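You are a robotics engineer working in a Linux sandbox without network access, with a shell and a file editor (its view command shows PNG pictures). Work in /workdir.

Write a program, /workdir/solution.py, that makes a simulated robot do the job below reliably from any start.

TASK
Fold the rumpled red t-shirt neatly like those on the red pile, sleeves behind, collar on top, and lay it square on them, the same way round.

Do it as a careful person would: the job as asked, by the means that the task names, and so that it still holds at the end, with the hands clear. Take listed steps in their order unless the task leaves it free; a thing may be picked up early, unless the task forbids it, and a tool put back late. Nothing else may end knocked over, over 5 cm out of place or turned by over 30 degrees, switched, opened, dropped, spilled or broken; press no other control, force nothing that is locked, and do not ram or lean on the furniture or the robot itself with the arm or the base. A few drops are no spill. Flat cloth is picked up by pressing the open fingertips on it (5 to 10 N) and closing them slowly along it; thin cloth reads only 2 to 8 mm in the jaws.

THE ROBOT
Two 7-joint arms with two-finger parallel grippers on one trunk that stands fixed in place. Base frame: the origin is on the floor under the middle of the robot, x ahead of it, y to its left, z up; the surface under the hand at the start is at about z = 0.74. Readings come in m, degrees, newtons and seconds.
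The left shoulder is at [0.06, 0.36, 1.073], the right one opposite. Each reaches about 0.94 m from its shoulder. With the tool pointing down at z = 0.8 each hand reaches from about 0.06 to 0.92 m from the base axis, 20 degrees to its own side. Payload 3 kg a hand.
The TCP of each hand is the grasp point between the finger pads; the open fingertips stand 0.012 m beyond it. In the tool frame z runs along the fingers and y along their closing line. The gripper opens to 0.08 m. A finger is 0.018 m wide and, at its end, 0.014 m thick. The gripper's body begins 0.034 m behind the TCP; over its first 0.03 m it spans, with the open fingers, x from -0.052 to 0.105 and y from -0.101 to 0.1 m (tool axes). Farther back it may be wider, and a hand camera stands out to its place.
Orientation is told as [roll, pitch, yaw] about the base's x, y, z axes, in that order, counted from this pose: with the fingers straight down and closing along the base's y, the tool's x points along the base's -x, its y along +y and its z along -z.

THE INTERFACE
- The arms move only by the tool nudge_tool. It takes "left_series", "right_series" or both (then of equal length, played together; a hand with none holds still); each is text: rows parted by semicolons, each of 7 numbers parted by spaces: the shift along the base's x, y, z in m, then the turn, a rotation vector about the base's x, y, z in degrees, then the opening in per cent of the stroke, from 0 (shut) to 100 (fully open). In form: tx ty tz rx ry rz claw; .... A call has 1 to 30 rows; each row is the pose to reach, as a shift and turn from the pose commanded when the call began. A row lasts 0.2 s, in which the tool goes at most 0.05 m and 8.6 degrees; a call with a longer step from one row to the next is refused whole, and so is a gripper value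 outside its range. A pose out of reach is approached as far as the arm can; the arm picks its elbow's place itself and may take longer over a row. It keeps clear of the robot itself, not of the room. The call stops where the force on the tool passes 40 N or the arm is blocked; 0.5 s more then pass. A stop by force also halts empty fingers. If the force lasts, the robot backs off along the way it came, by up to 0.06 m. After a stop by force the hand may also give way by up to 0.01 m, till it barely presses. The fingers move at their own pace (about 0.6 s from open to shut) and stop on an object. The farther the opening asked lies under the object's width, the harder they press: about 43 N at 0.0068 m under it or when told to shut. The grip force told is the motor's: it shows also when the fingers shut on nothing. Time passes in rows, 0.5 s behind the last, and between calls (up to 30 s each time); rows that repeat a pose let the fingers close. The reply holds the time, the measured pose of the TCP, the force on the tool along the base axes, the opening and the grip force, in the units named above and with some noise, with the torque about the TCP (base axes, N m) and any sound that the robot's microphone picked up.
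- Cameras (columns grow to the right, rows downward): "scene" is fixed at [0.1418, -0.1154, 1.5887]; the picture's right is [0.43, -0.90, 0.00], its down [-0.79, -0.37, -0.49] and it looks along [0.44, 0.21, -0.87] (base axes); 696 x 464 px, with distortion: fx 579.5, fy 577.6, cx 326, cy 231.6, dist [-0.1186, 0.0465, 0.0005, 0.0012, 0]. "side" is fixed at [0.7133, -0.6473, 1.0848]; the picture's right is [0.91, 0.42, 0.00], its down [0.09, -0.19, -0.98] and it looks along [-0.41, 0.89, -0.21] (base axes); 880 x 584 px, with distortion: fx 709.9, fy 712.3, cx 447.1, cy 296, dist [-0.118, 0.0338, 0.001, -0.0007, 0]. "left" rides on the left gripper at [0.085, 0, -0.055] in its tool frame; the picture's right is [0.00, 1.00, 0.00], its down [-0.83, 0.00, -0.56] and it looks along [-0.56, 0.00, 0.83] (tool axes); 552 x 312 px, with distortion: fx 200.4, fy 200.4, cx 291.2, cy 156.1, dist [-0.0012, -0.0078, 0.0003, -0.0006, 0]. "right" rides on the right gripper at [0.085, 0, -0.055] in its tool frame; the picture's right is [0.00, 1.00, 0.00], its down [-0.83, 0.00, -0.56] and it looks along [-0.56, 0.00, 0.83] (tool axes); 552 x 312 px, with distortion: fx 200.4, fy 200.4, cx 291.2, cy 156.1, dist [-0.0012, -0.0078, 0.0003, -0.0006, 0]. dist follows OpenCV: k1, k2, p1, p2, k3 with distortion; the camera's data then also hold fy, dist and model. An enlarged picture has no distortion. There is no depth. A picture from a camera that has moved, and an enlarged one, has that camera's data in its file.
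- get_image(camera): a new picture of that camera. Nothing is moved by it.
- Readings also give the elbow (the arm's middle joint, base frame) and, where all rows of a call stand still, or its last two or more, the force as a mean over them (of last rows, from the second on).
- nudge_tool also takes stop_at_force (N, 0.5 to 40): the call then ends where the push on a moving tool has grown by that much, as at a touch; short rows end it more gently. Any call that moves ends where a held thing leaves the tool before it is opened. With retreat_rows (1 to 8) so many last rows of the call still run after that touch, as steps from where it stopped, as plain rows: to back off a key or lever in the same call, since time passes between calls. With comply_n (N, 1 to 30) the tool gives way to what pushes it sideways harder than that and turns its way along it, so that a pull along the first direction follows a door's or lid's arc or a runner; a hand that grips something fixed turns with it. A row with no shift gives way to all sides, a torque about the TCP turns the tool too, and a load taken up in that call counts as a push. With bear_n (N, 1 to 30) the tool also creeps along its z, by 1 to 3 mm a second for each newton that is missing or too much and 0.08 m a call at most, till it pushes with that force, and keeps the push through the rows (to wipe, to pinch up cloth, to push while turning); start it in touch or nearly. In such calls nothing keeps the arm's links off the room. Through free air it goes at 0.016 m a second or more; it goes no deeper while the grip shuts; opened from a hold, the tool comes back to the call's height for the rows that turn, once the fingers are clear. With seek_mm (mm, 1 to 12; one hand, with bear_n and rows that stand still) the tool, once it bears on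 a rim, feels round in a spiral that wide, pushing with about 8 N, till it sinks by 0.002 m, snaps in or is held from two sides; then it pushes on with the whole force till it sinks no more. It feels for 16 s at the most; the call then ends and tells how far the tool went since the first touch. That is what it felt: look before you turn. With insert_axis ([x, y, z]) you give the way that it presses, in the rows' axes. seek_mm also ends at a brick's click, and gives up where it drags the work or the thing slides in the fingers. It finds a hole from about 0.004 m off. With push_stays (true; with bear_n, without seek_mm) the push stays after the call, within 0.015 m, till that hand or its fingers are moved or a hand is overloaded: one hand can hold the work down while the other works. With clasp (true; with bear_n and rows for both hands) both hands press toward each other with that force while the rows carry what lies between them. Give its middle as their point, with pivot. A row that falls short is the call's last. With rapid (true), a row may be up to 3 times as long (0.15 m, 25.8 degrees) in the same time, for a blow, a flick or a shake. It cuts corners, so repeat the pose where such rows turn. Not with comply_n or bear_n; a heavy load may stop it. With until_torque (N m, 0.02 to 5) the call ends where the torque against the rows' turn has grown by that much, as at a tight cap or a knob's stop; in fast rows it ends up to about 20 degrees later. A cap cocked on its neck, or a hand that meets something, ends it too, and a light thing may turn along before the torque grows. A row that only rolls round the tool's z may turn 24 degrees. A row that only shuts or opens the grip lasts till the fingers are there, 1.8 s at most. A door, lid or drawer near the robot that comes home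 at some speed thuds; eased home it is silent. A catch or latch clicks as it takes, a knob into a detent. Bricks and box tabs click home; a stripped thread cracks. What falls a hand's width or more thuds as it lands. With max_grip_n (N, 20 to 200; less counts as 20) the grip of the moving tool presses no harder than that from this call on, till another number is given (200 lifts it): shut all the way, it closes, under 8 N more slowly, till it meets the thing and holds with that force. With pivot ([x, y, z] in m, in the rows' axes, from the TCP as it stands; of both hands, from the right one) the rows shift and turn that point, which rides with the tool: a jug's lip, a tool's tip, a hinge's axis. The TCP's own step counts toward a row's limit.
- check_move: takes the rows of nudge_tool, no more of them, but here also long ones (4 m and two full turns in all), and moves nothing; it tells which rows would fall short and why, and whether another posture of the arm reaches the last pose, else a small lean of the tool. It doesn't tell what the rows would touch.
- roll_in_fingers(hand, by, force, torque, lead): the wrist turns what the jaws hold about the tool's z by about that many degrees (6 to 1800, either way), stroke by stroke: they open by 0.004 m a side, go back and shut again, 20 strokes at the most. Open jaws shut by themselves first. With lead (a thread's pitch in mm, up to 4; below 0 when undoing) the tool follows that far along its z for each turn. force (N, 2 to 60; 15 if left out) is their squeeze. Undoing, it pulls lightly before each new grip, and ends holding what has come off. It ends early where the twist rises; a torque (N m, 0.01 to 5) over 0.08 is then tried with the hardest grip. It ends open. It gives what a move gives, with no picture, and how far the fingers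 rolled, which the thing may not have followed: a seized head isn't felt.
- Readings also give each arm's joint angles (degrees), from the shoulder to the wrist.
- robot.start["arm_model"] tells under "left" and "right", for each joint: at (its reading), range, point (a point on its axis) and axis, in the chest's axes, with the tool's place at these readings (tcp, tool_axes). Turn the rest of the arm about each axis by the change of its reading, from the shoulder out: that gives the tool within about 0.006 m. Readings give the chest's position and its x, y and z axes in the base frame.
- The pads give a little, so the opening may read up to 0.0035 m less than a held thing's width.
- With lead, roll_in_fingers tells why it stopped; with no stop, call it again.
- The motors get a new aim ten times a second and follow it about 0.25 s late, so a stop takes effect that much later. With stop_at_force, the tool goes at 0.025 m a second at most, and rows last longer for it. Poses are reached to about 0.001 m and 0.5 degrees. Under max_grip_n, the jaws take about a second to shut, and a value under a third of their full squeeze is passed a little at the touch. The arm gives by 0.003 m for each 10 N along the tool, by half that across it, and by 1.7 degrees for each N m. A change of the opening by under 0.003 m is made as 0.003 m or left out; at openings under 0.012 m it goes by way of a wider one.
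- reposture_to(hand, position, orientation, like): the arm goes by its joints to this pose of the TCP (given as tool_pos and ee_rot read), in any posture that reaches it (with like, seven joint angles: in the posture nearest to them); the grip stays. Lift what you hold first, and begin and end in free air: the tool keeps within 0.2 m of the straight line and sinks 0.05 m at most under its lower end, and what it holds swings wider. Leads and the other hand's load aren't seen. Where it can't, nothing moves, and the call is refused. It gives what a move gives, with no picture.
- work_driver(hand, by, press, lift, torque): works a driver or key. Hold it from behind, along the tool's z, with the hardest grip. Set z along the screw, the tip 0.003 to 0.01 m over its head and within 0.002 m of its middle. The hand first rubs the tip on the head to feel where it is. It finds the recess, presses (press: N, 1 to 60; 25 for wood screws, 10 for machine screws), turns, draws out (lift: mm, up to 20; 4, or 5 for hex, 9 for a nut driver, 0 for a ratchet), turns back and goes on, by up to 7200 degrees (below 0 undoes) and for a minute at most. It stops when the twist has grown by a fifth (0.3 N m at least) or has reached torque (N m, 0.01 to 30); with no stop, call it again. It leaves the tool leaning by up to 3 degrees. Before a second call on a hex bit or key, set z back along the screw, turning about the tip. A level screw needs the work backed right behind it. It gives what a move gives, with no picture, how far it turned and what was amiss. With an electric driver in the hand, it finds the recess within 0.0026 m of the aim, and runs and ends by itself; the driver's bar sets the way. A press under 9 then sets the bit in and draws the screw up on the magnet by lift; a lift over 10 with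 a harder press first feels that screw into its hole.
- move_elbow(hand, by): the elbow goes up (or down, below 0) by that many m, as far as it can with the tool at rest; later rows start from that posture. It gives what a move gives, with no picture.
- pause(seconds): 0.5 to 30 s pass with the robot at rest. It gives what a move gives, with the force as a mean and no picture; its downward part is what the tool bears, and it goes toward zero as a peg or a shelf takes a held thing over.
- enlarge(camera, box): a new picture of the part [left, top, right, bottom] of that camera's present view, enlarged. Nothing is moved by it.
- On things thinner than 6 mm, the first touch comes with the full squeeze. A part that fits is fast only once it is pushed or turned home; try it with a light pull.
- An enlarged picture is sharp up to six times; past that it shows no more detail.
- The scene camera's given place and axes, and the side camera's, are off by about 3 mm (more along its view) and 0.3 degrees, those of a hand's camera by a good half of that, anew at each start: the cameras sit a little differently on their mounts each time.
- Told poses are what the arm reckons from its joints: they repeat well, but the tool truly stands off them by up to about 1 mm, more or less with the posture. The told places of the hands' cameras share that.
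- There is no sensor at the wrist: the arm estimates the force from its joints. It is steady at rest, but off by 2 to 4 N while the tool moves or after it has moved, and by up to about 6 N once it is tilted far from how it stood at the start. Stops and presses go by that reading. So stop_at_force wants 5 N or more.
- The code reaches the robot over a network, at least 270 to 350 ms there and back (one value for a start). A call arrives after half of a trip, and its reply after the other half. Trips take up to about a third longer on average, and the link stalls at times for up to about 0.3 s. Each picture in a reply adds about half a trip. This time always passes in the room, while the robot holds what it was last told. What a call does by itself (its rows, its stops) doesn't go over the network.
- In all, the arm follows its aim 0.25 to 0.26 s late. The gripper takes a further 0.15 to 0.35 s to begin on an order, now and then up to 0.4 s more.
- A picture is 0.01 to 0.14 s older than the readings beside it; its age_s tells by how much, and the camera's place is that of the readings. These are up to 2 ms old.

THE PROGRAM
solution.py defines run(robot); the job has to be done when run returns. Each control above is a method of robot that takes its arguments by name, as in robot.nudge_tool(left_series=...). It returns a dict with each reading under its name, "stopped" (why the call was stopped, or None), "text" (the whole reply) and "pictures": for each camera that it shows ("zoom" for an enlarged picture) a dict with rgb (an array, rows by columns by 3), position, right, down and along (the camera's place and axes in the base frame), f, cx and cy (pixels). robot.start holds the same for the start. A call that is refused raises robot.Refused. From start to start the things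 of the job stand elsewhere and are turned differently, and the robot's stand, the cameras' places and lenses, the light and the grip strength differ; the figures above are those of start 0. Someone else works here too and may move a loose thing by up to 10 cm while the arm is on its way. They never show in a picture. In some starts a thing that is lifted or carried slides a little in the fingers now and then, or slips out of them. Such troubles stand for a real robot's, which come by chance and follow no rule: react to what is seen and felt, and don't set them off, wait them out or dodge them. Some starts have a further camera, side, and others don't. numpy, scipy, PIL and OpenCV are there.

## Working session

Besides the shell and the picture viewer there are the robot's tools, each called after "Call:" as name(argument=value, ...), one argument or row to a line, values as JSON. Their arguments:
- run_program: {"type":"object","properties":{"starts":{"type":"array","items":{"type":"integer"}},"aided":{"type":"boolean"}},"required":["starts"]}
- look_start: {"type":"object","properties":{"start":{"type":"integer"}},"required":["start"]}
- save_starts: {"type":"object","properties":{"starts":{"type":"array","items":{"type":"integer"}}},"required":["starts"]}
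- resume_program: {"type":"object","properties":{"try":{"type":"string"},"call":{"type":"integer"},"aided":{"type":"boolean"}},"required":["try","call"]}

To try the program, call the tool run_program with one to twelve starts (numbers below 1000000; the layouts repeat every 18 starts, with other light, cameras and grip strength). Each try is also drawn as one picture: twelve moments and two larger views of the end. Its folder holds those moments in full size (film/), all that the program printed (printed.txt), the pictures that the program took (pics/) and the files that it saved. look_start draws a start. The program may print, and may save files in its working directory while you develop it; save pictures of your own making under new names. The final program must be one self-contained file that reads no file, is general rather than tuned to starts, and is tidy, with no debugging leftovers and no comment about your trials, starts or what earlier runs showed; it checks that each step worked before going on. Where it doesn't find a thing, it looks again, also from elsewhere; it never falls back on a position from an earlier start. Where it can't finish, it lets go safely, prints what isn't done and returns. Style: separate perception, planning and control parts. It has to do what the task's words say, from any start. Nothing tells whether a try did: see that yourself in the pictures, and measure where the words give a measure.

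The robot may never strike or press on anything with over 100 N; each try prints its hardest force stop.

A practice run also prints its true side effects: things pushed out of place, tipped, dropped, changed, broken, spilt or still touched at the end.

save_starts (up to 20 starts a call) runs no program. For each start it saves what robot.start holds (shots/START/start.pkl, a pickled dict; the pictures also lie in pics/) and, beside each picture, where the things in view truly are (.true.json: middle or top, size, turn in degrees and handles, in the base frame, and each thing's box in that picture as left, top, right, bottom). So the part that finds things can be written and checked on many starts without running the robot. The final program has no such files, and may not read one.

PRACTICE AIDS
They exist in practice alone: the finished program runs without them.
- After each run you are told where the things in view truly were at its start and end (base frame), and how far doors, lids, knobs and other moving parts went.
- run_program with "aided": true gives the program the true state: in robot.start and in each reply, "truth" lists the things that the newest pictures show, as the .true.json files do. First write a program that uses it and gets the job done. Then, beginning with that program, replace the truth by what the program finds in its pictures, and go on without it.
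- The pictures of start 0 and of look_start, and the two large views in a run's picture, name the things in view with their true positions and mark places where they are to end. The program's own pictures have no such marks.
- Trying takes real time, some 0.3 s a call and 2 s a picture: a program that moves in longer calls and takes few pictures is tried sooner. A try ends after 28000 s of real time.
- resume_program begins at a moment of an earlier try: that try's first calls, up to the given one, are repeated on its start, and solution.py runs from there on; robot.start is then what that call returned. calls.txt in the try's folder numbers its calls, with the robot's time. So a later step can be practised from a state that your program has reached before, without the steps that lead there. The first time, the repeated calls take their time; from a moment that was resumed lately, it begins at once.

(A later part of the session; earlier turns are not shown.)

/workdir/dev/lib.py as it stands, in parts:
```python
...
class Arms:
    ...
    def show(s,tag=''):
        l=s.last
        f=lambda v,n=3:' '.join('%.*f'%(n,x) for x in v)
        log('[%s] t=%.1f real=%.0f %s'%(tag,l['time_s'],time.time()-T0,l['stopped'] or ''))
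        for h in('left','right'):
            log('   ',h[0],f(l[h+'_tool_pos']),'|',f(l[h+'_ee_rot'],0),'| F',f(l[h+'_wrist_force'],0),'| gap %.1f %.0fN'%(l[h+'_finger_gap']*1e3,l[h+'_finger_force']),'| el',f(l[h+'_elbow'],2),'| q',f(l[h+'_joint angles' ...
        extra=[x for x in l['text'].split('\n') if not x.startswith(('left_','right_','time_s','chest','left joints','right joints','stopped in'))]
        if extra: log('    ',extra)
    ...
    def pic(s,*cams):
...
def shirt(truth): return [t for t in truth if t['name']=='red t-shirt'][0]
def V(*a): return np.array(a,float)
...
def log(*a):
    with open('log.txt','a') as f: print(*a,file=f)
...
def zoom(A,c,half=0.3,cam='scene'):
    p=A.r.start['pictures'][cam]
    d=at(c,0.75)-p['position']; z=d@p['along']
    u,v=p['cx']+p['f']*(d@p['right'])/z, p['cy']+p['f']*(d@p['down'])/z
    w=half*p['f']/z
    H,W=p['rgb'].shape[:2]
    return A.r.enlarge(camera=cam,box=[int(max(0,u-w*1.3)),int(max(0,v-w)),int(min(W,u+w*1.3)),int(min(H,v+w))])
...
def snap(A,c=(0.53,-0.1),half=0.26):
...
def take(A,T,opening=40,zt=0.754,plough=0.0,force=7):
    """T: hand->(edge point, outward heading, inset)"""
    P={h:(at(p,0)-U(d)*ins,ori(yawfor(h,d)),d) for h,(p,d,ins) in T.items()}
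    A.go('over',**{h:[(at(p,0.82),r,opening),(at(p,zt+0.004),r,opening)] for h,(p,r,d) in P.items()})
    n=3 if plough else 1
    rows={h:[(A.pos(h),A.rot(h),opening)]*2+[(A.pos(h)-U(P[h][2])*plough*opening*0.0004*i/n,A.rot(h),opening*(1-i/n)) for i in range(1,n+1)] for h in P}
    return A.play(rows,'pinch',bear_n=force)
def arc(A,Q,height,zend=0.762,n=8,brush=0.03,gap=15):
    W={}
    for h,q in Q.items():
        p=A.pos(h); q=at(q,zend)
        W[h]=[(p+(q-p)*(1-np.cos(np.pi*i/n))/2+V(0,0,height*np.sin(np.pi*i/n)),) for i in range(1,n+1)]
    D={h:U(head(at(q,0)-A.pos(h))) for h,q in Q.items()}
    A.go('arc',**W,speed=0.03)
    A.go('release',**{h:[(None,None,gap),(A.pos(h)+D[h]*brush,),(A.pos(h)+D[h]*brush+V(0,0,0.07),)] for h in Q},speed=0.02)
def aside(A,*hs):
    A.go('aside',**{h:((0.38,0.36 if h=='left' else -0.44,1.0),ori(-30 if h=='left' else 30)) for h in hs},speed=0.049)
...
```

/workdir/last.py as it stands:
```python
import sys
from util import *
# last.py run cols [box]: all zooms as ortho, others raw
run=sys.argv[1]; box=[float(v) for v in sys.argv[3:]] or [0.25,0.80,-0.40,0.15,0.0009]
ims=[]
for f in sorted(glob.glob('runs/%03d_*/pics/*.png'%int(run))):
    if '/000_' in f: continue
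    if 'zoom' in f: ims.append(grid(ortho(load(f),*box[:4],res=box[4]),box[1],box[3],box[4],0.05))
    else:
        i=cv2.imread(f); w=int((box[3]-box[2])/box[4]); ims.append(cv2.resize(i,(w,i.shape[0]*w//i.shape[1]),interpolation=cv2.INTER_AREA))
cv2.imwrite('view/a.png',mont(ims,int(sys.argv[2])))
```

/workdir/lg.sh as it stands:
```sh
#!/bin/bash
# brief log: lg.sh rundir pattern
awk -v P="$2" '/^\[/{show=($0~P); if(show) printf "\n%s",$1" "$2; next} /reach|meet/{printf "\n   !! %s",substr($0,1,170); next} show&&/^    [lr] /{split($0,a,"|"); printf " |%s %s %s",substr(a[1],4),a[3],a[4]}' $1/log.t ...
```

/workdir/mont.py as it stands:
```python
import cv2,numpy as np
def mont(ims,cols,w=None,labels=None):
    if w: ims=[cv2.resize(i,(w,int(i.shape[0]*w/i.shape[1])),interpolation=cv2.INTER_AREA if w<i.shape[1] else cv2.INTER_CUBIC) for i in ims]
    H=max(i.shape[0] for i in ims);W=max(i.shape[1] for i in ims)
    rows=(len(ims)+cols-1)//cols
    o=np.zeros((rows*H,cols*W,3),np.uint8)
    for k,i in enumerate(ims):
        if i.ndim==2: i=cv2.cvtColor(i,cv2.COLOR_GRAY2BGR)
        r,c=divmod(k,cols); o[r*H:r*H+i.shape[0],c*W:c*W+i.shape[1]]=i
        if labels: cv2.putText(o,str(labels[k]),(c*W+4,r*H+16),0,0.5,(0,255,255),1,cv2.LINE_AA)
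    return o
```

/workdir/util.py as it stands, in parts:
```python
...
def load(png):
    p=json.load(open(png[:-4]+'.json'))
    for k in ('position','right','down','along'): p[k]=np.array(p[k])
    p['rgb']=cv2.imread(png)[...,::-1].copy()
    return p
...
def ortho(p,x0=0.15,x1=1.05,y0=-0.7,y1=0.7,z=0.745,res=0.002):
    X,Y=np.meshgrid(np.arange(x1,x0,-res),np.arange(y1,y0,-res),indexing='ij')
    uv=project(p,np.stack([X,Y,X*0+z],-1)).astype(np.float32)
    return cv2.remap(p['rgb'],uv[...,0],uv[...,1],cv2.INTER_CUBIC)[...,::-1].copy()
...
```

View /workdir/view/a.png

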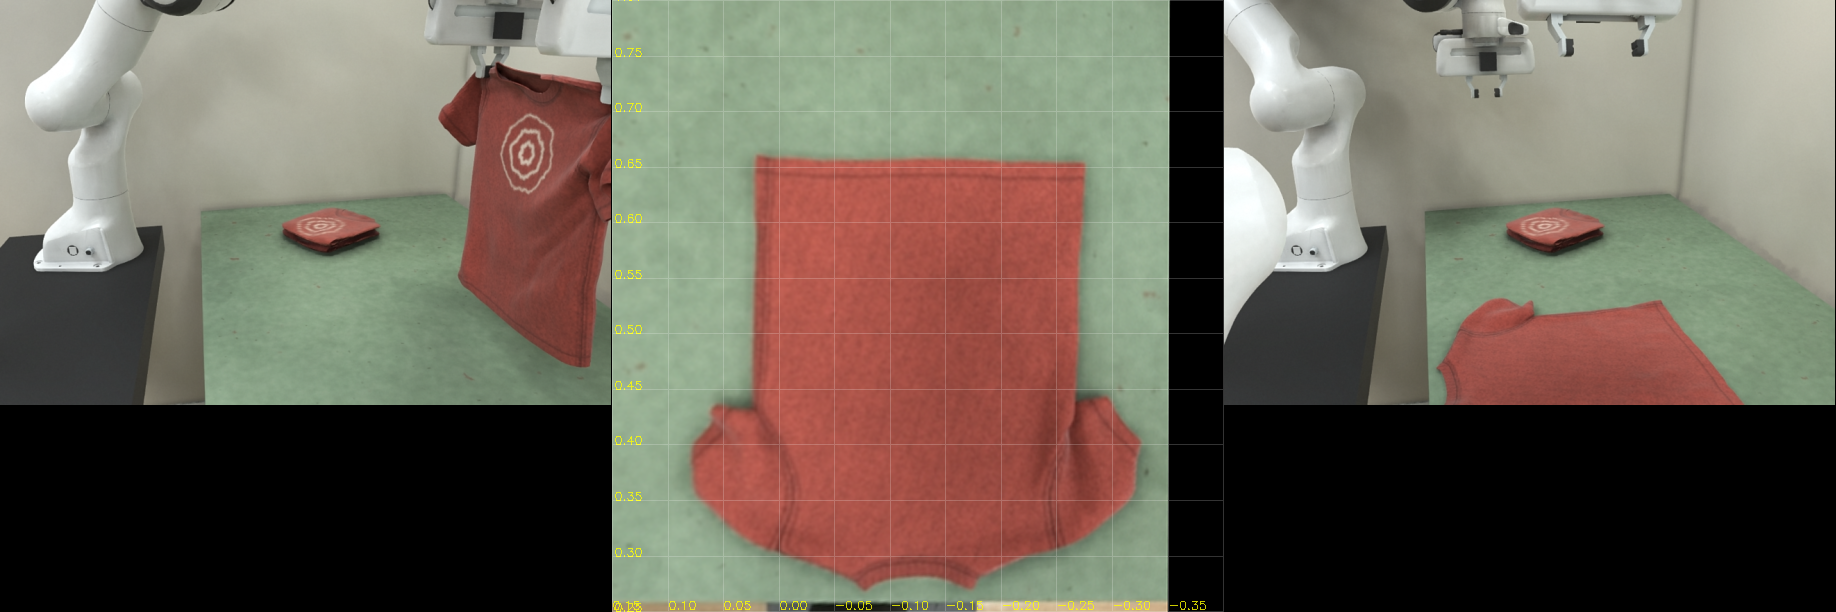

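```bash
cd /workdir; tail -3 runs/015_start6/calls.txt; cat > dev/e13.py <<'EOF'
def run(robot):
    A=Arms(robot); A.show('start')
    aside(A,'right')
    take(A,{'left':(V(0.385,0.078,0),90,0.006)})
    arc(A,{'left':V(0.385,-0.145,0)},0.085)
    aside(A,'left'); snap(A,(0.47,-0.126))
    take(A,{'left':(V(0.638,0.021,0),90,0.006)})
    arc(A,{'left':V(0.638,-0.085,0)},0.04)
    aside(A,'left'); snap(A,(0.47,-0.126))
    take(A,{'right':(V(0.635,-0.274,0),-90,0.006)})
    arc(A,{'right':V(0.635,-0.167,0)},0.04)
    aside(A,'right'); snap(A,(0.47,-0.126))
    take(A,{'right':(V(0.385,-0.323,0),-90,0.006)})
    arc(A,{'right':V(0.385,-0.115,0)},0.085,zend=0.766)
    aside(A,'right'); snap(A,(0.47,-0.126))
    A.pic('side')
EOF
cat dev/lib.py dev/e13.py > solution.py
```

```text
24 69.0 s nudge_tool
25 69.3 s enlarge
26 69.8 s get_image
```

Call:
resume_program(
  try="015_start6",
  call=24,
  aided=true,
)

```text
start 6: the program ran to its end; ended at 138 s after 27 calls; force stops 0; side effects: none; picture: runs/016_start6/film.png
truly, at the start (base frame, m): red t-shirt middle [0.509, -0.001, 0.756], its own corners (two of the hem, then the upper outer ends) [[0.451, -0.068, 0.742], [0.639, -0.089, 0.752], [0.593, 0.006, 0.749], [0.503, 0.111, 0.741]], the middle of its top edge [0.602, -0.022, 0.747], 37% lying open; folded red t-shirt middle [0.554, 0.352, 0.77], turned -59.0 degrees; folded red t-shirt middle [0.554, 0.358, 0.75], turned -61.0 degrees; red clamp bar middle [0.472, -0.447, 0.758], turned 0.0 degrees; bar rest middle [0.472, -0.475, 0.746], turned -90.0 degrees; cork strip middle [0.472, -0.503, 0.755], turned 0.0 degrees
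truly, at the end (base frame, m): red t-shirt middle [0.46, -0.133, 0.748], its own corners (two of the hem, then the upper outer ends) [[0.645, -0.037, 0.747], [0.648, -0.146, 0.752], [0.392, -0.117, 0.756], [0.381, -0.164, 0.752]], the middle of its top edge [0.282, -0.153, 0.742], 52% lying open; red clamp bar middle [0.472, -0.447, 0.758], turned 0.0 degrees; cork strip middle [0.472, -0.503, 0.755], turned 0.0 degrees; bar rest middle [0.472, -0.475, 0.746], turned -90.0 degrees; folded red t-shirt middle [0.554, 0.352, 0.77], turned -59.0 degrees; folded red t-shirt middle [0.554, 0.358, 0.75], turned -61.0 degrees; rake brush paddle middle [0.42, -0.68, 0.764], turned -90.0 degrees
```

```bash
cd /workdir; ./lg.sh runs/016_start6 'pinch|arc'; rm runs/016_start6/pics/*scene.png; python3 last.py 16 3 0.24 0.70 -0.37 0.12 0.0008
```

```text
[pinch] t=77.9 | l 0.386 0.071 0.756   F -1 -1 7   gap 2.2 39N  | r 0.379 -0.440 1.000   F -0 -0 -1   gap 79.5 0N 
[arc] t=82.1 | l 0.384 -0.144 0.760   F 1 1 2   gap 2.2 39N  | r 0.379 -0.440 1.000   F 0 -0 -1   gap 79.5 0N 
[pinch] t=99.0 | l 0.638 0.015 0.753   F 1 0 2   gap 0.0 29N  | r 0.379 -0.440 1.000   F -0 -1 -0   gap 79.5 0N 
[arc] t=101.4 | l 0.638 -0.085 0.762   F 0 1 1   gap 0.0 29N  | r 0.379 -0.440 1.000   F -1 -1 -0   gap 79.5 0N 
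[pinch] t=112.8 | l 0.380 0.360 1.000   F 1 0 -0   gap 11.8 0N  | r 0.635 -0.267 0.754   F -1 -0 7   gap 2.2 40N 
[arc] t=116.0 | l 0.380 0.360 1.000   F 2 1 0   gap 11.8 0N  | r 0.634 -0.168 0.759   F -0 -1 0   gap 2.2 39N 
[pinch] t=127.4 | l 0.380 0.360 1.000   F -0 -1 0   gap 11.8 0N  | r 0.385 -0.316 0.754   F -2 -0 13   gap 2.2 39N 
[arc] t=131.4 | l 0.380 0.360 1.000   F -0 0 -1   gap 11.8 0N  | r 0.385 -0.116 0.764   F -1 -1 1   gap 2.2 39N 
```

View /workdir/view/a.png

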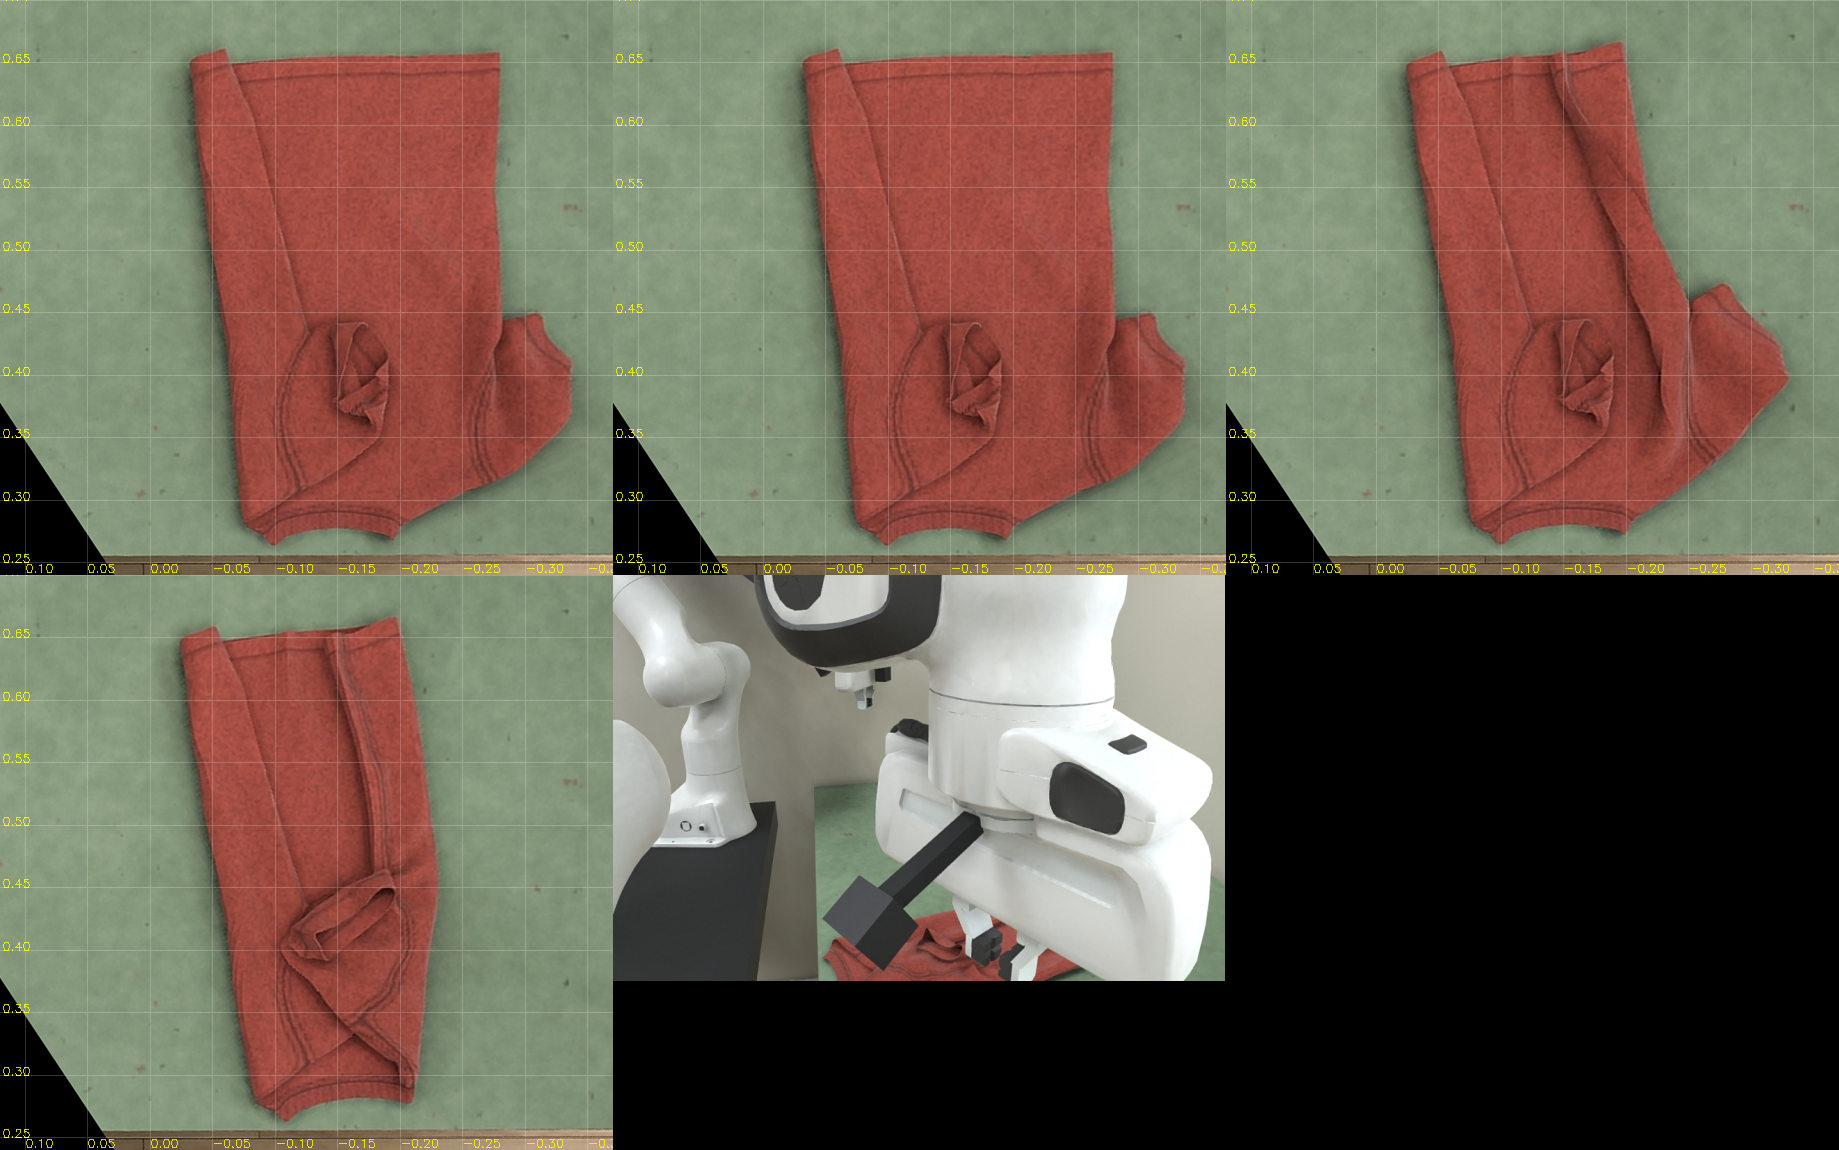

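```bash
cd /workdir; python3 - <<'EOF'
from util import *
ims=[]
for f in sorted(glob.glob('runs/014_*/pics/*zoom.png')):
    if int(f.split('/')[-1][:3])>8: continue
    t=json.load(open(f'shots/{f.split("start")[1].split("/")[0]}/pics/000_scene.true.json'))['things'][0]['centre']
    p=load(f); print(p['rgb'].shape,round(p['f']),end=' ')
    ims.append(ortho(p,t[0]-.17,t[0]+.17,t[1]-.18,t[1]+.19,z=0.748,res=0.0008))
cv2.imwrite('view/a.png',mont(ims,4))
print(json.load(open(f[:-4]+'.json')).keys())
EOF
```

```text
(315, 552, 3) 290 (315, 552, 3) 290 (315, 552, 3) 290 (315, 552, 3) 290 (315, 552, 3) 290 (315, 552, 3) 290 (315, 552, 3) 290 (315, 552, 3) 290 dict_keys(['position', 'right', 'down', 'along', 'f', 'cx', 'cy', 'age_s'])
```

View /workdir/view/a.png

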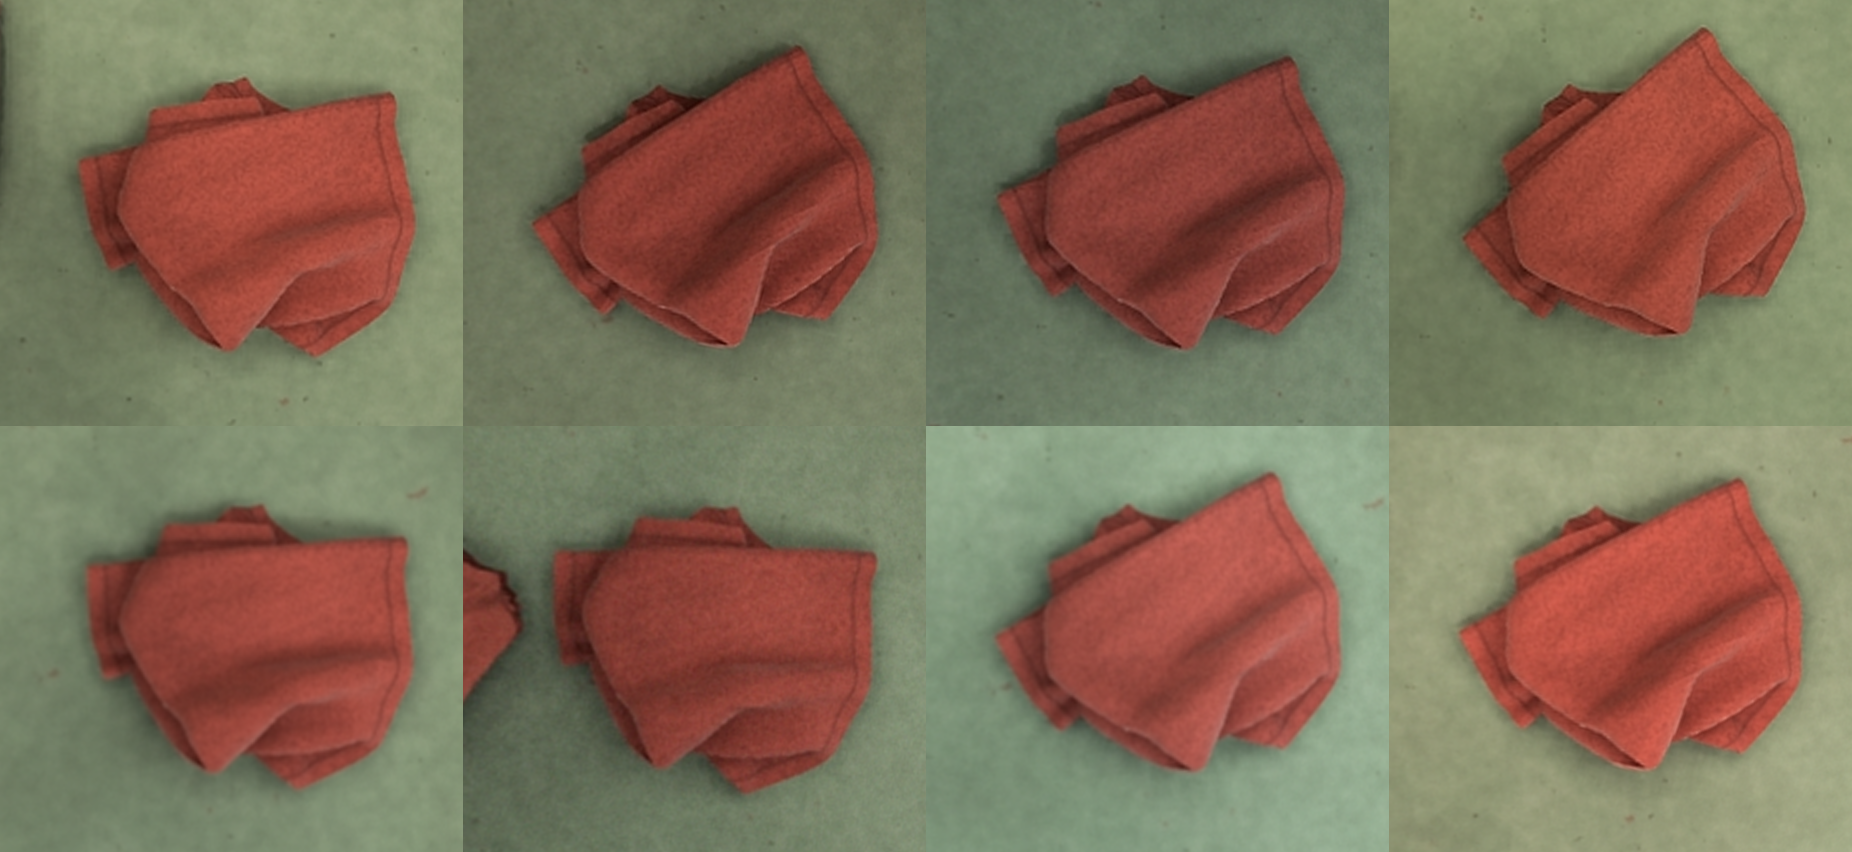

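```bash
mkdir -p /workdir/src; cd /workdir; cat > src/a_head.py <<'EOF'
"""Fold a rumpled t-shirt and lay it on the pile of folded ones.

The shirt is hung up and laid out until it lies flat and face down. Its sides are then folded over its back, its
collar end over its hem, and the left hand carries the packet to the pile. A hand camera checks every step.

Lengths are in metres, angles in degrees, and places in the robot's base frame unless said otherwise.
"""
from collections import namedtuple

import cv2
import numpy as np
from scipy import ndimage
from scipy.spatial import cKDTree
from scipy.spatial.transform import Rotation

TABLE_Z = 0.74
HANDS = ("left", "right")
SIDE = {"left": 1, "right": -1}
OTHER = {"left": "right", "right": "left"}


# ---------------------------------------------------------------------------------------------------------------------
# Geometry
# ---------------------------------------------------------------------------------------------------------------------

def unit(angle):
    return np.array([np.cos(np.radians(angle)), np.sin(np.radians(angle))])


def heading(vector):
    return np.degrees(np.arctan2(vector[1], vector[0]))


def wrap(angle):
    return (angle + 180) % 360 - 180


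def distance(a, b):
    return float(np.linalg.norm(np.subtract(a, b)))


def at(point, z):
    return np.array([point[0], point[1], z])


def sample(corners, step=0.004):
    """Evenly spaced points along a polyline."""
    corners = np.asarray(corners, float)
    along = np.r_[0, np.cumsum(np.linalg.norm(np.diff(corners, axis=0), axis=1))]
    marks = np.linspace(0, along[-1], max(2, round(along[-1] / step) + 1))
    return np.column_stack([np.interp(marks, along, column) for column in corners.T])


class Frame(namedtuple("Frame", "origin angle")):
    """A frame on the table: its first axis points along the angle, its second to the left of that."""

    @property
    def axes(self):
        return np.array([unit(self.angle), unit(self.angle + 90)])

    def world(self, local):
        return self.origin + np.asarray(local, float) @ self.axes

    def local(self, world):
        return (np.asarray(world, float) - self.origin) @ self.axes.T


EOF
cat > src/b_see.py <<'EOF'
# ---------------------------------------------------------------------------------------------------------------------
# Perception
# ---------------------------------------------------------------------------------------------------------------------

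# The flat shirt in its own frame: the origin lies between the two ends of the neck, the first axis points from the hem
# to the collar. Edges run anticlockwise.
LENGTH = 0.383
HALF_WIDTH = 0.147
SHOULDER = np.array([-0.038, 0.124])
NECK_EDGE = [(-0.038, -0.124), (-0.013, -0.060), (0, -0.049), (-0.008, -0.028), (-0.011, 0),
             (-0.008, 0.028), (0, 0.049), (-0.013, 0.060), (-0.038, 0.124)]
HEM_EDGE = [(-LENGTH, HALF_WIDTH), (-LENGTH, -HALF_WIDTH)]
SIDE_EDGE = {1: [(-0.19, 0.144), (-LENGTH, HALF_WIDTH)], -1: [(-LENGTH, -HALF_WIDTH), (-0.19, -0.144)]}

Edge = namedtuple("Edge", "point outward")


def project(picture, points):
    """Pixels at which a picture shows the given points."""
    offset = points - np.asarray(picture["position"])
    depth = np.maximum(offset @ np.asarray(picture["along"]), 1e-3)
    x, y = offset @ np.asarray(picture["right"]) / depth, offset @ np.asarray(picture["down"]) / depth
    if picture.get("dist") is not None:
        k1, k2, p1, p2, k3 = picture["dist"]
        r2 = np.minimum(x * x + y * y, 3.0)
        gain = 1 + r2 * (k1 + r2 * (k2 + r2 * k3))
        x, y = x * gain + 2 * p1 * x * y + p2 * (r2 + 2 * x * x), y * gain + p1 * (r2 + 2 * y * y) + 2 * p2 * x * y
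    return np.stack([picture["cx"] + picture["f"] * x, picture["cy"] + picture.get("fy", picture["f"]) * y], axis=-1)


class TopView:
    """A level plane seen from straight above, with masks of red cloth and bare table. Rows run along x, columns
    along y. Where a picture shows neither cloth nor table, the next one fills in."""

    def __init__(self, pictures, z, low, high, cell=0.001):
        self.low, self.cell = np.asarray(low, float), cell
        x, y = np.meshgrid(*(np.arange(a, b, cell) for a, b in zip(low, high)), indexing="ij")
        plane = np.stack([x, y, np.full_like(x, z)], axis=-1)
        self.rgb = np.zeros(x.shape + (3,), np.float32)
        self.red, self.table = np.zeros(x.shape, bool), np.zeros(x.shape, bool)
        for picture in pictures:
            pixels = project(picture, plane).astype(np.float32)
            rgb = cv2.remap(np.asarray(picture["rgb"], np.float32), pixels, None, cv2.INTER_LINEAR)
            fresh = ~self.red & ~self.table & (rgb.sum(axis=2) > 0)
            red, table = self.classify(cv2.GaussianBlur(rgb, (0, 0), 1.0))
            self.rgb[fresh] = rgb[fresh]
            self.red |= red & fresh
            self.table |= table & fresh

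    @staticmethod
    def classify(rgb):
        r, g, b = np.moveaxis(rgb, -1, 0)
        red = (r > 1.45 * g) & (g - b < 0.36 * (r - b)) & (r > 20)
        table = (g > 1.02 * r) & (g > 1.08 * b) & (g > 20)
        return red, table

    def world(self, cells):
        return self.low + np.asarray(cells, float) * self.cell

    def read(self, layer, points):
        cells = np.moveaxis((np.asarray(points) - self.low) / self.cell, -1, 0)
        return ndimage.map_coordinates(np.asarray(layer, np.float32), cells.reshape(2, -1), order=1).reshape(cells.shape[1:])

    def garments(self, least_area=0.012):
        labels, _ = ndimage.label(ndimage.binary_fill_holes(ndimage.binary_opening(self.red, iterations=2)))
        areas = np.bincount(labels.ravel()) * self.cell ** 2
        return [Garment(self, labels == k) for k in np.flatnonzero(areas > least_area) if k > 0]


class Garment:
    """One patch of red cloth in a top view. Its outline runs anticlockwise."""
    STEP = 0.002

    def __init__(self, view, mask):
        self.view, self.mask = view, mask
        self.area = mask.sum() * view.cell ** 2
        self.centre = view.world(np.argwhere(mask).mean(axis=0))
        contours, _ = cv2.findContours(mask.astype(np.uint8), cv2.RETR_EXTERNAL, cv2.CHAIN_APPROX_NONE)
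        ring = view.world(max(contours, key=len)[:, 0, ::-1])
        if cv2.contourArea(ring.astype(np.float32), oriented=True) < 0:
            ring = ring[::-1]
        ring = ndimage.gaussian_filter1d(ring, 1.5, axis=0, mode="wrap")
        self.outline = sample(np.vstack([ring, ring[:1]]), self.STEP)[:-1]
        tangents = self.shifted(0.006) - self.shifted(-0.006)
        self.normals = tangents[:, ::-1] * (1, -1) / np.maximum(np.linalg.norm(tangents, axis=1), 1e-6)[:, None]
        self.tree = cKDTree(self.outline)

    def shifted(self, way):
        return np.roll(self.outline, -round(way / self.STEP), axis=0)

    def stretch(self, index, start, end):
        """Indices of the outline from one way to another, counted from an index."""
        first, last = sorted((round(start / self.STEP), round(end / self.STEP)))
        return (index + np.arange(first, last + 1)) % len(self.outline)

    def edge_near(self, point):
        index = self.tree.query(point)[1]
        return Edge(self.outline[index], heading(self.normals[self.stretch(index, -0.008, 0.008)].mean(axis=0)))

    def bare_share(self):
        """The share of the outline that has bare table beside it."""
        return float(self.view.read(self.view.table, self.outline + 0.012 * self.normals).mean())

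    def print_points(self):
        """Where the pale print shows."""
        r, g, _ = np.moveaxis(cv2.GaussianBlur(self.view.rgb, (0, 0), 1.0), -1, 0)
        inner = ndimage.binary_erosion(self.mask, iterations=round(0.006 / self.view.cell))
        pale = inner & (g > 0.62 * r) & (g > 1.45 * np.median(g[inner])) & ~self.view.table
        return self.view.world(np.argwhere(pale))

    def print_area(self):
        return len(self.print_points()) * self.view.cell ** 2

    def corners(self, least_turn=45):
        """Indices of the outline's sharp, convex corners."""
        turn = wrap(heading((self.shifted(0.016) - self.outline).T) - heading((self.outline - self.shifted(-0.016)).T))
        return np.flatnonzero((turn > least_turn) & (turn == ndimage.maximum_filter1d(turn, 15, mode="wrap")))

    def stitching(self):
        """For each point of the outline, how clearly a dark line of stitches runs beside it."""
        depths = np.arange(0.004, 0.0225, 0.001)
        shade = self.view.read(self.view.rgb[..., 0], self.outline[:, None] - self.normals[:, None] * depths[:, None])
        shade = ndimage.gaussian_filter(np.log(shade + 5), (2.0, 0.7), mode=("wrap", "nearest"))
        return (np.minimum(shade[:, :-8], shade[:, 8:]) - shade[:, 4:-4]).max(axis=1)

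    def fit(self, edges, frames, keep=6):
        """Lay model edges on the outline, from several first guesses. Gives the best frame and its mean error."""
        parts = [sample(edge) for edge in edges]
        points = np.vstack(parts)
        normals = np.vstack([np.gradient(part, axis=0)[:, ::-1] * (1, -1) for part in parts])
        normals /= np.linalg.norm(normals, axis=1)[:, None]

        def match(frame):
            placed = frame.world(points)
            gaps, index = self.tree.query(placed)
            facing = np.sum(self.normals[index] * (normals @ frame.axes), axis=1) > 0.4
            return placed, index, np.where(facing, gaps, np.maximum(gaps, 0.012))

        def error(frame):
            return float(np.minimum(match(frame)[2], 0.015).mean())

        def refine(frame):
            for scale in np.repeat([0.02, 0.01, 0.005], 4):
                placed, index, gaps = match(frame)
                normal, arm = self.normals[index], placed - frame.origin
                slopes = np.column_stack([normal, arm[:, 0] * normal[:, 1] - arm[:, 1] * normal[:, 0]])
                weighted = slopes.T / (1 + (gaps / scale) ** 2) ** 2
                offsets = np.sum((self.outline[index] - placed) * normal, axis=1)
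                step = np.linalg.solve(weighted @ slopes + np.diag([0.1, 0.1, 0.001]), weighted @ offsets)
                frame = Frame(frame.origin + step[:2], wrap(frame.angle + np.degrees(step[2])))
            return frame

        best = min((refine(frame) for frame in sorted(frames, key=error)[:keep]), key=error)
        return best, error(best)

    def neck_guesses(self):
        left, right = self.shifted(0.052)[::3], self.shifted(-0.052)[::3]
        return [Frame((a + b) / 2, heading(a - b) - 90) for a, b in zip(left, right)]


def find_neck(shirt):
    """The shirt's frame as its neck and shoulders give it, and the error of that fit."""
    return shirt.fit([NECK_EDGE], shirt.neck_guesses(), keep=12)


def find_flat(shirt):
    """The frame of the shirt if it is taken to lie flat, and the error of that fit."""
    return shirt.fit([NECK_EDGE, HEM_EDGE, *SIDE_EDGE.values()], shirt.neck_guesses())


EOF
cat > tp1.py <<'EOF'
import sys,glob,time
from util import load,mont
exec(open('src/a_head.py').read()+open('src/b_see.py').read())
def draw(v,g=None):
    im=np.clip(v.rgb,0,255).astype(np.uint8)[...,::-1].copy(); return im
def px(v,p): return tuple(int(round(x)) for x in ((np.asarray(p)-v.low)/v.cell)[::-1])
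def fin(im): return im[::-1,::-1].copy()
if __name__=='__main__':
    ims=[];L=[]
    for f in sorted(glob.glob('runs/01[345]_*/pics/*zoom.png')):
        v=TopView([load(f)],0.745,(0.22,-0.42),(0.86,0.28))
        G=v.garments()
        if not G: continue
        g=min(G,key=lambda g:g.centre[1])
        t=time.time();fr,e=find_neck(g); f2,e2=find_flat(g); t=time.time()-t
        im=draw(v)
        s=g.stitching()
        for p,n,q in zip(g.outline,g.normals,s):
            cv2.line(im,px(v,p),px(v,p+n*max(q,0)*0.15),(255,255,0) if q>0.04 else (90,90,90))
        for i in g.corners(): cv2.circle(im,px(v,g.outline[i]),5,(0,255,255),2)
        if e<0.006: cv2.polylines(im,[np.array([px(v,p) for p in fr.world(NECK_EDGE)])],False,(255,255,255),2)
        c=px(v,g.centre); im=cv2.getRectSubPix(im,(440,480),c)
        ims.append(fin(im)); L.append('%s n%.1f f%.1f b%.2f p%.1f'%(f[5:17].replace('start',''),e*1e3,e2*1e3,g.bare_share(),g.print_area()*1e4))
    print(t)
    cv2.imwrite('view/a.png',mont(ims,7,290,L))
EOF
python3 tp1.py
```

```text
0.30851149559020996
```

View /workdir/view/a.png

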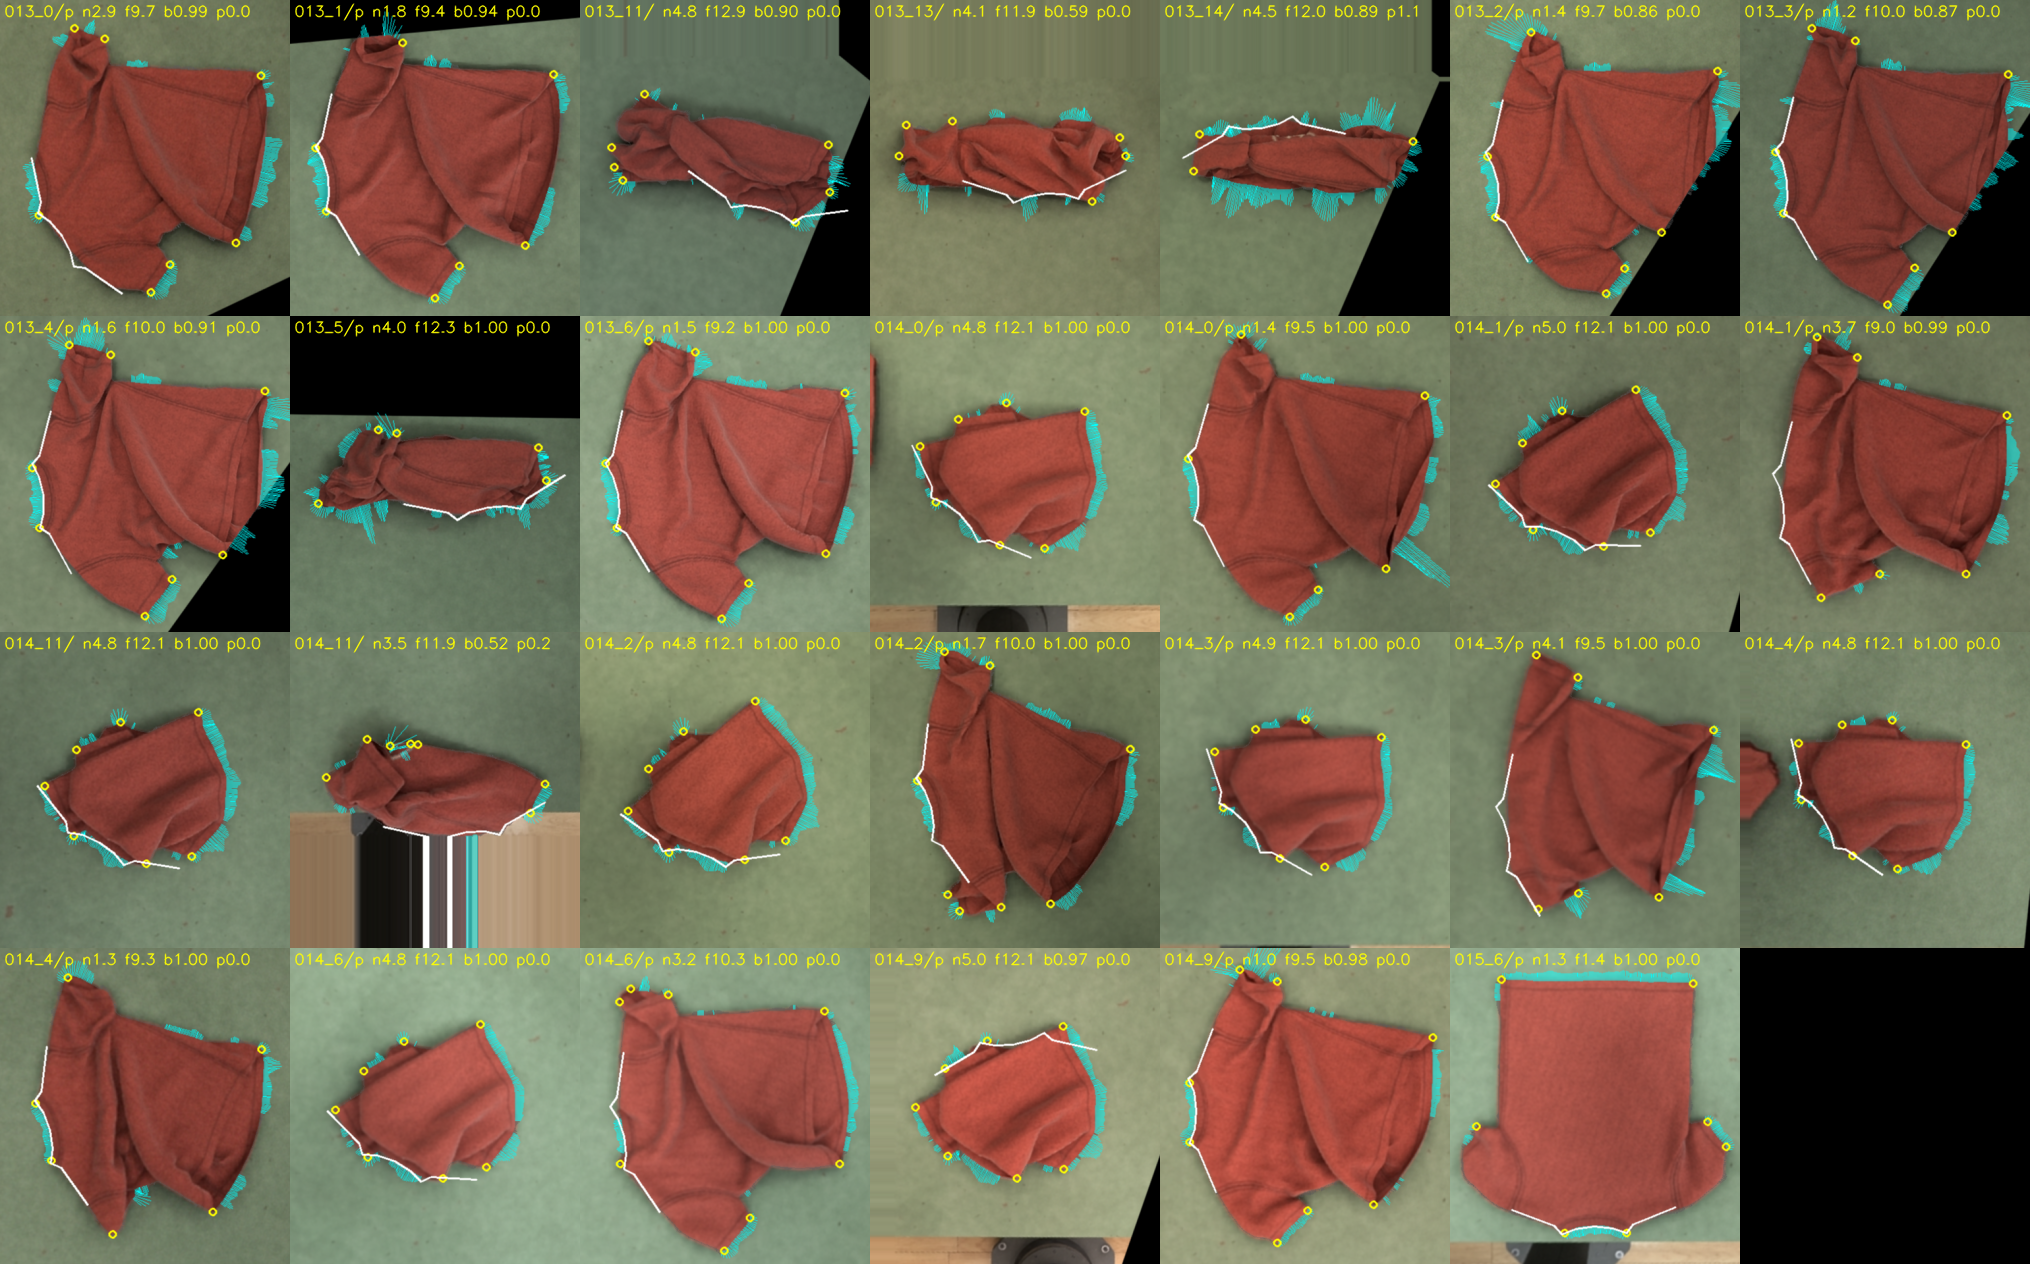

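```bash
cd /workdir; python3 - <<'EOF'
import pickle,numpy as np
from scipy.spatial.transform import Rotation as R
for k in (3,12):
    s=pickle.load(open(f'shots/{k}/start.pkl','rb'))
    m=s['arm_model']['left']
    print(type(m), list(m.keys()) if isinstance(m,dict) else len(m))
    J=m['joints'] if isinstance(m,dict) else m
    print([j['range'] for j in J]); print([np.round(j['point'],3).tolist() for j in J][:2], s['chest position'])
    for q4 in (10,25,150,160,165,170,174):
        j=J[3]; W=np.array(J[5]['point']); S=np.array(J[1]['point'])
        w=R.from_rotvec(np.radians(q4-j['at'])*np.array(j['axis'])).apply(W-j['point'])+j['point']
        print(q4,round(np.linalg.norm(w-S),3),end='; ')
    print()
print([ (np.round(pickle.load(open(f'shots/{k}/start.pkl','rb'))['left_tool_pos'],2).tolist(),np.round(pickle.load(open(f'shots/{k}/start.pkl','rb'))['right_tool_pos'],2).tolist()) for k in (1,4,7,9,12)])
print(set(tuple(np.round(pickle.load(open(f'shots/{k}/start.pkl','rb'))['chest position'],2)) for k in range(18)))
EOF
```

```text
<class 'dict'> ['at', 'range', 'point', 'axis', 'slides', 'tcp', 'tool_axes']Traceback (most recent call last):
  File "<stdin>", line 7, in <module>
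KeyError: 'joints'
```

```bash
cd /workdir; python3 - <<'EOF'
import pickle,numpy as np
from scipy.spatial.transform import Rotation as R
s=pickle.load(open(f'shots/3/start.pkl','rb'))
m=s['arm_model']['left']
print(np.round(m['range']).tolist()); print(np.round(m['point'],3).tolist(), m['at'], m['tcp'])
P=np.array(m['point']);A=np.array(m['axis'])
def meet(i,j):
    t=np.linalg.lstsq(np.c_[A[i],-A[j]],P[j]-P[i],rcond=None)[0]; return P[i]+t[0]*A[i]
S=meet(0,1);W=meet(4,5);print(S,W)
for q4 in (10,25,40,60,150,160,165,170,174):
    w=R.from_rotvec(np.radians(q4-m['at'][3])*A[3]).apply(W-P[3])+P[3]
    print(q4,round(np.linalg.norm(w-S),3),end='; ')
print()
print([ (np.round(pickle.load(open(f'shots/{k}/start.pkl','rb'))['left_tool_pos'],2).tolist(),np.round(pickle.load(open(f'shots/{k}/start.pkl','rb'))['right_tool_pos'],2).tolist()) for k in (1,4,7,9,12)])
print(set(tuple(np.round(pickle.load(open(f'shots/{k}/start.pkl','rb'))['chest position'],2).tolist()) for k in range(18)))
EOF
```

```text
[[-164.0, 164.0], [-99.0, 99.0], [-164.0, 164.0], [6.0, 174.0], [-164.0, 164.0], [-33.0, 179.0], [-209.0, 119.0]]
[[0.06, 0.36, 0.0], [0.06, 0.36, 0.0], [0.046, 0.361, 0.316], [0.129, 0.356, 0.319], [0.491, 0.333, 0.169], [0.491, 0.333, 0.169], [0.579, 0.327, 0.062]] [2.94, -2.46, 0.65, 127.02, 0.03, 55.42, 3.59] [0.5789, 0.3274, -0.0376]
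[0.06 0.36 0.  ] [0.491  0.3329 0.1694]
10 0.712; 25 0.719; 40 0.715; 60 0.69; 150 0.347; 160 0.292; 165 0.264; 170 0.235; 174 0.213; 
[([0.59, 0.31, 1.08], [0.62, -0.3, 1.05]), ([0.58, 0.34, 1.01], [0.5, -0.17, 0.99]), ([0.6, 0.32, 1.07], [0.54, -0.18, 0.99]), ([0.45, 0.27, 1.02], [0.48, -0.06, 0.99]), ([0.57, 0.34, 0.99], [0.63, -0.17, 1.05])]
{(0.0, 0.0, 1.07)}
```

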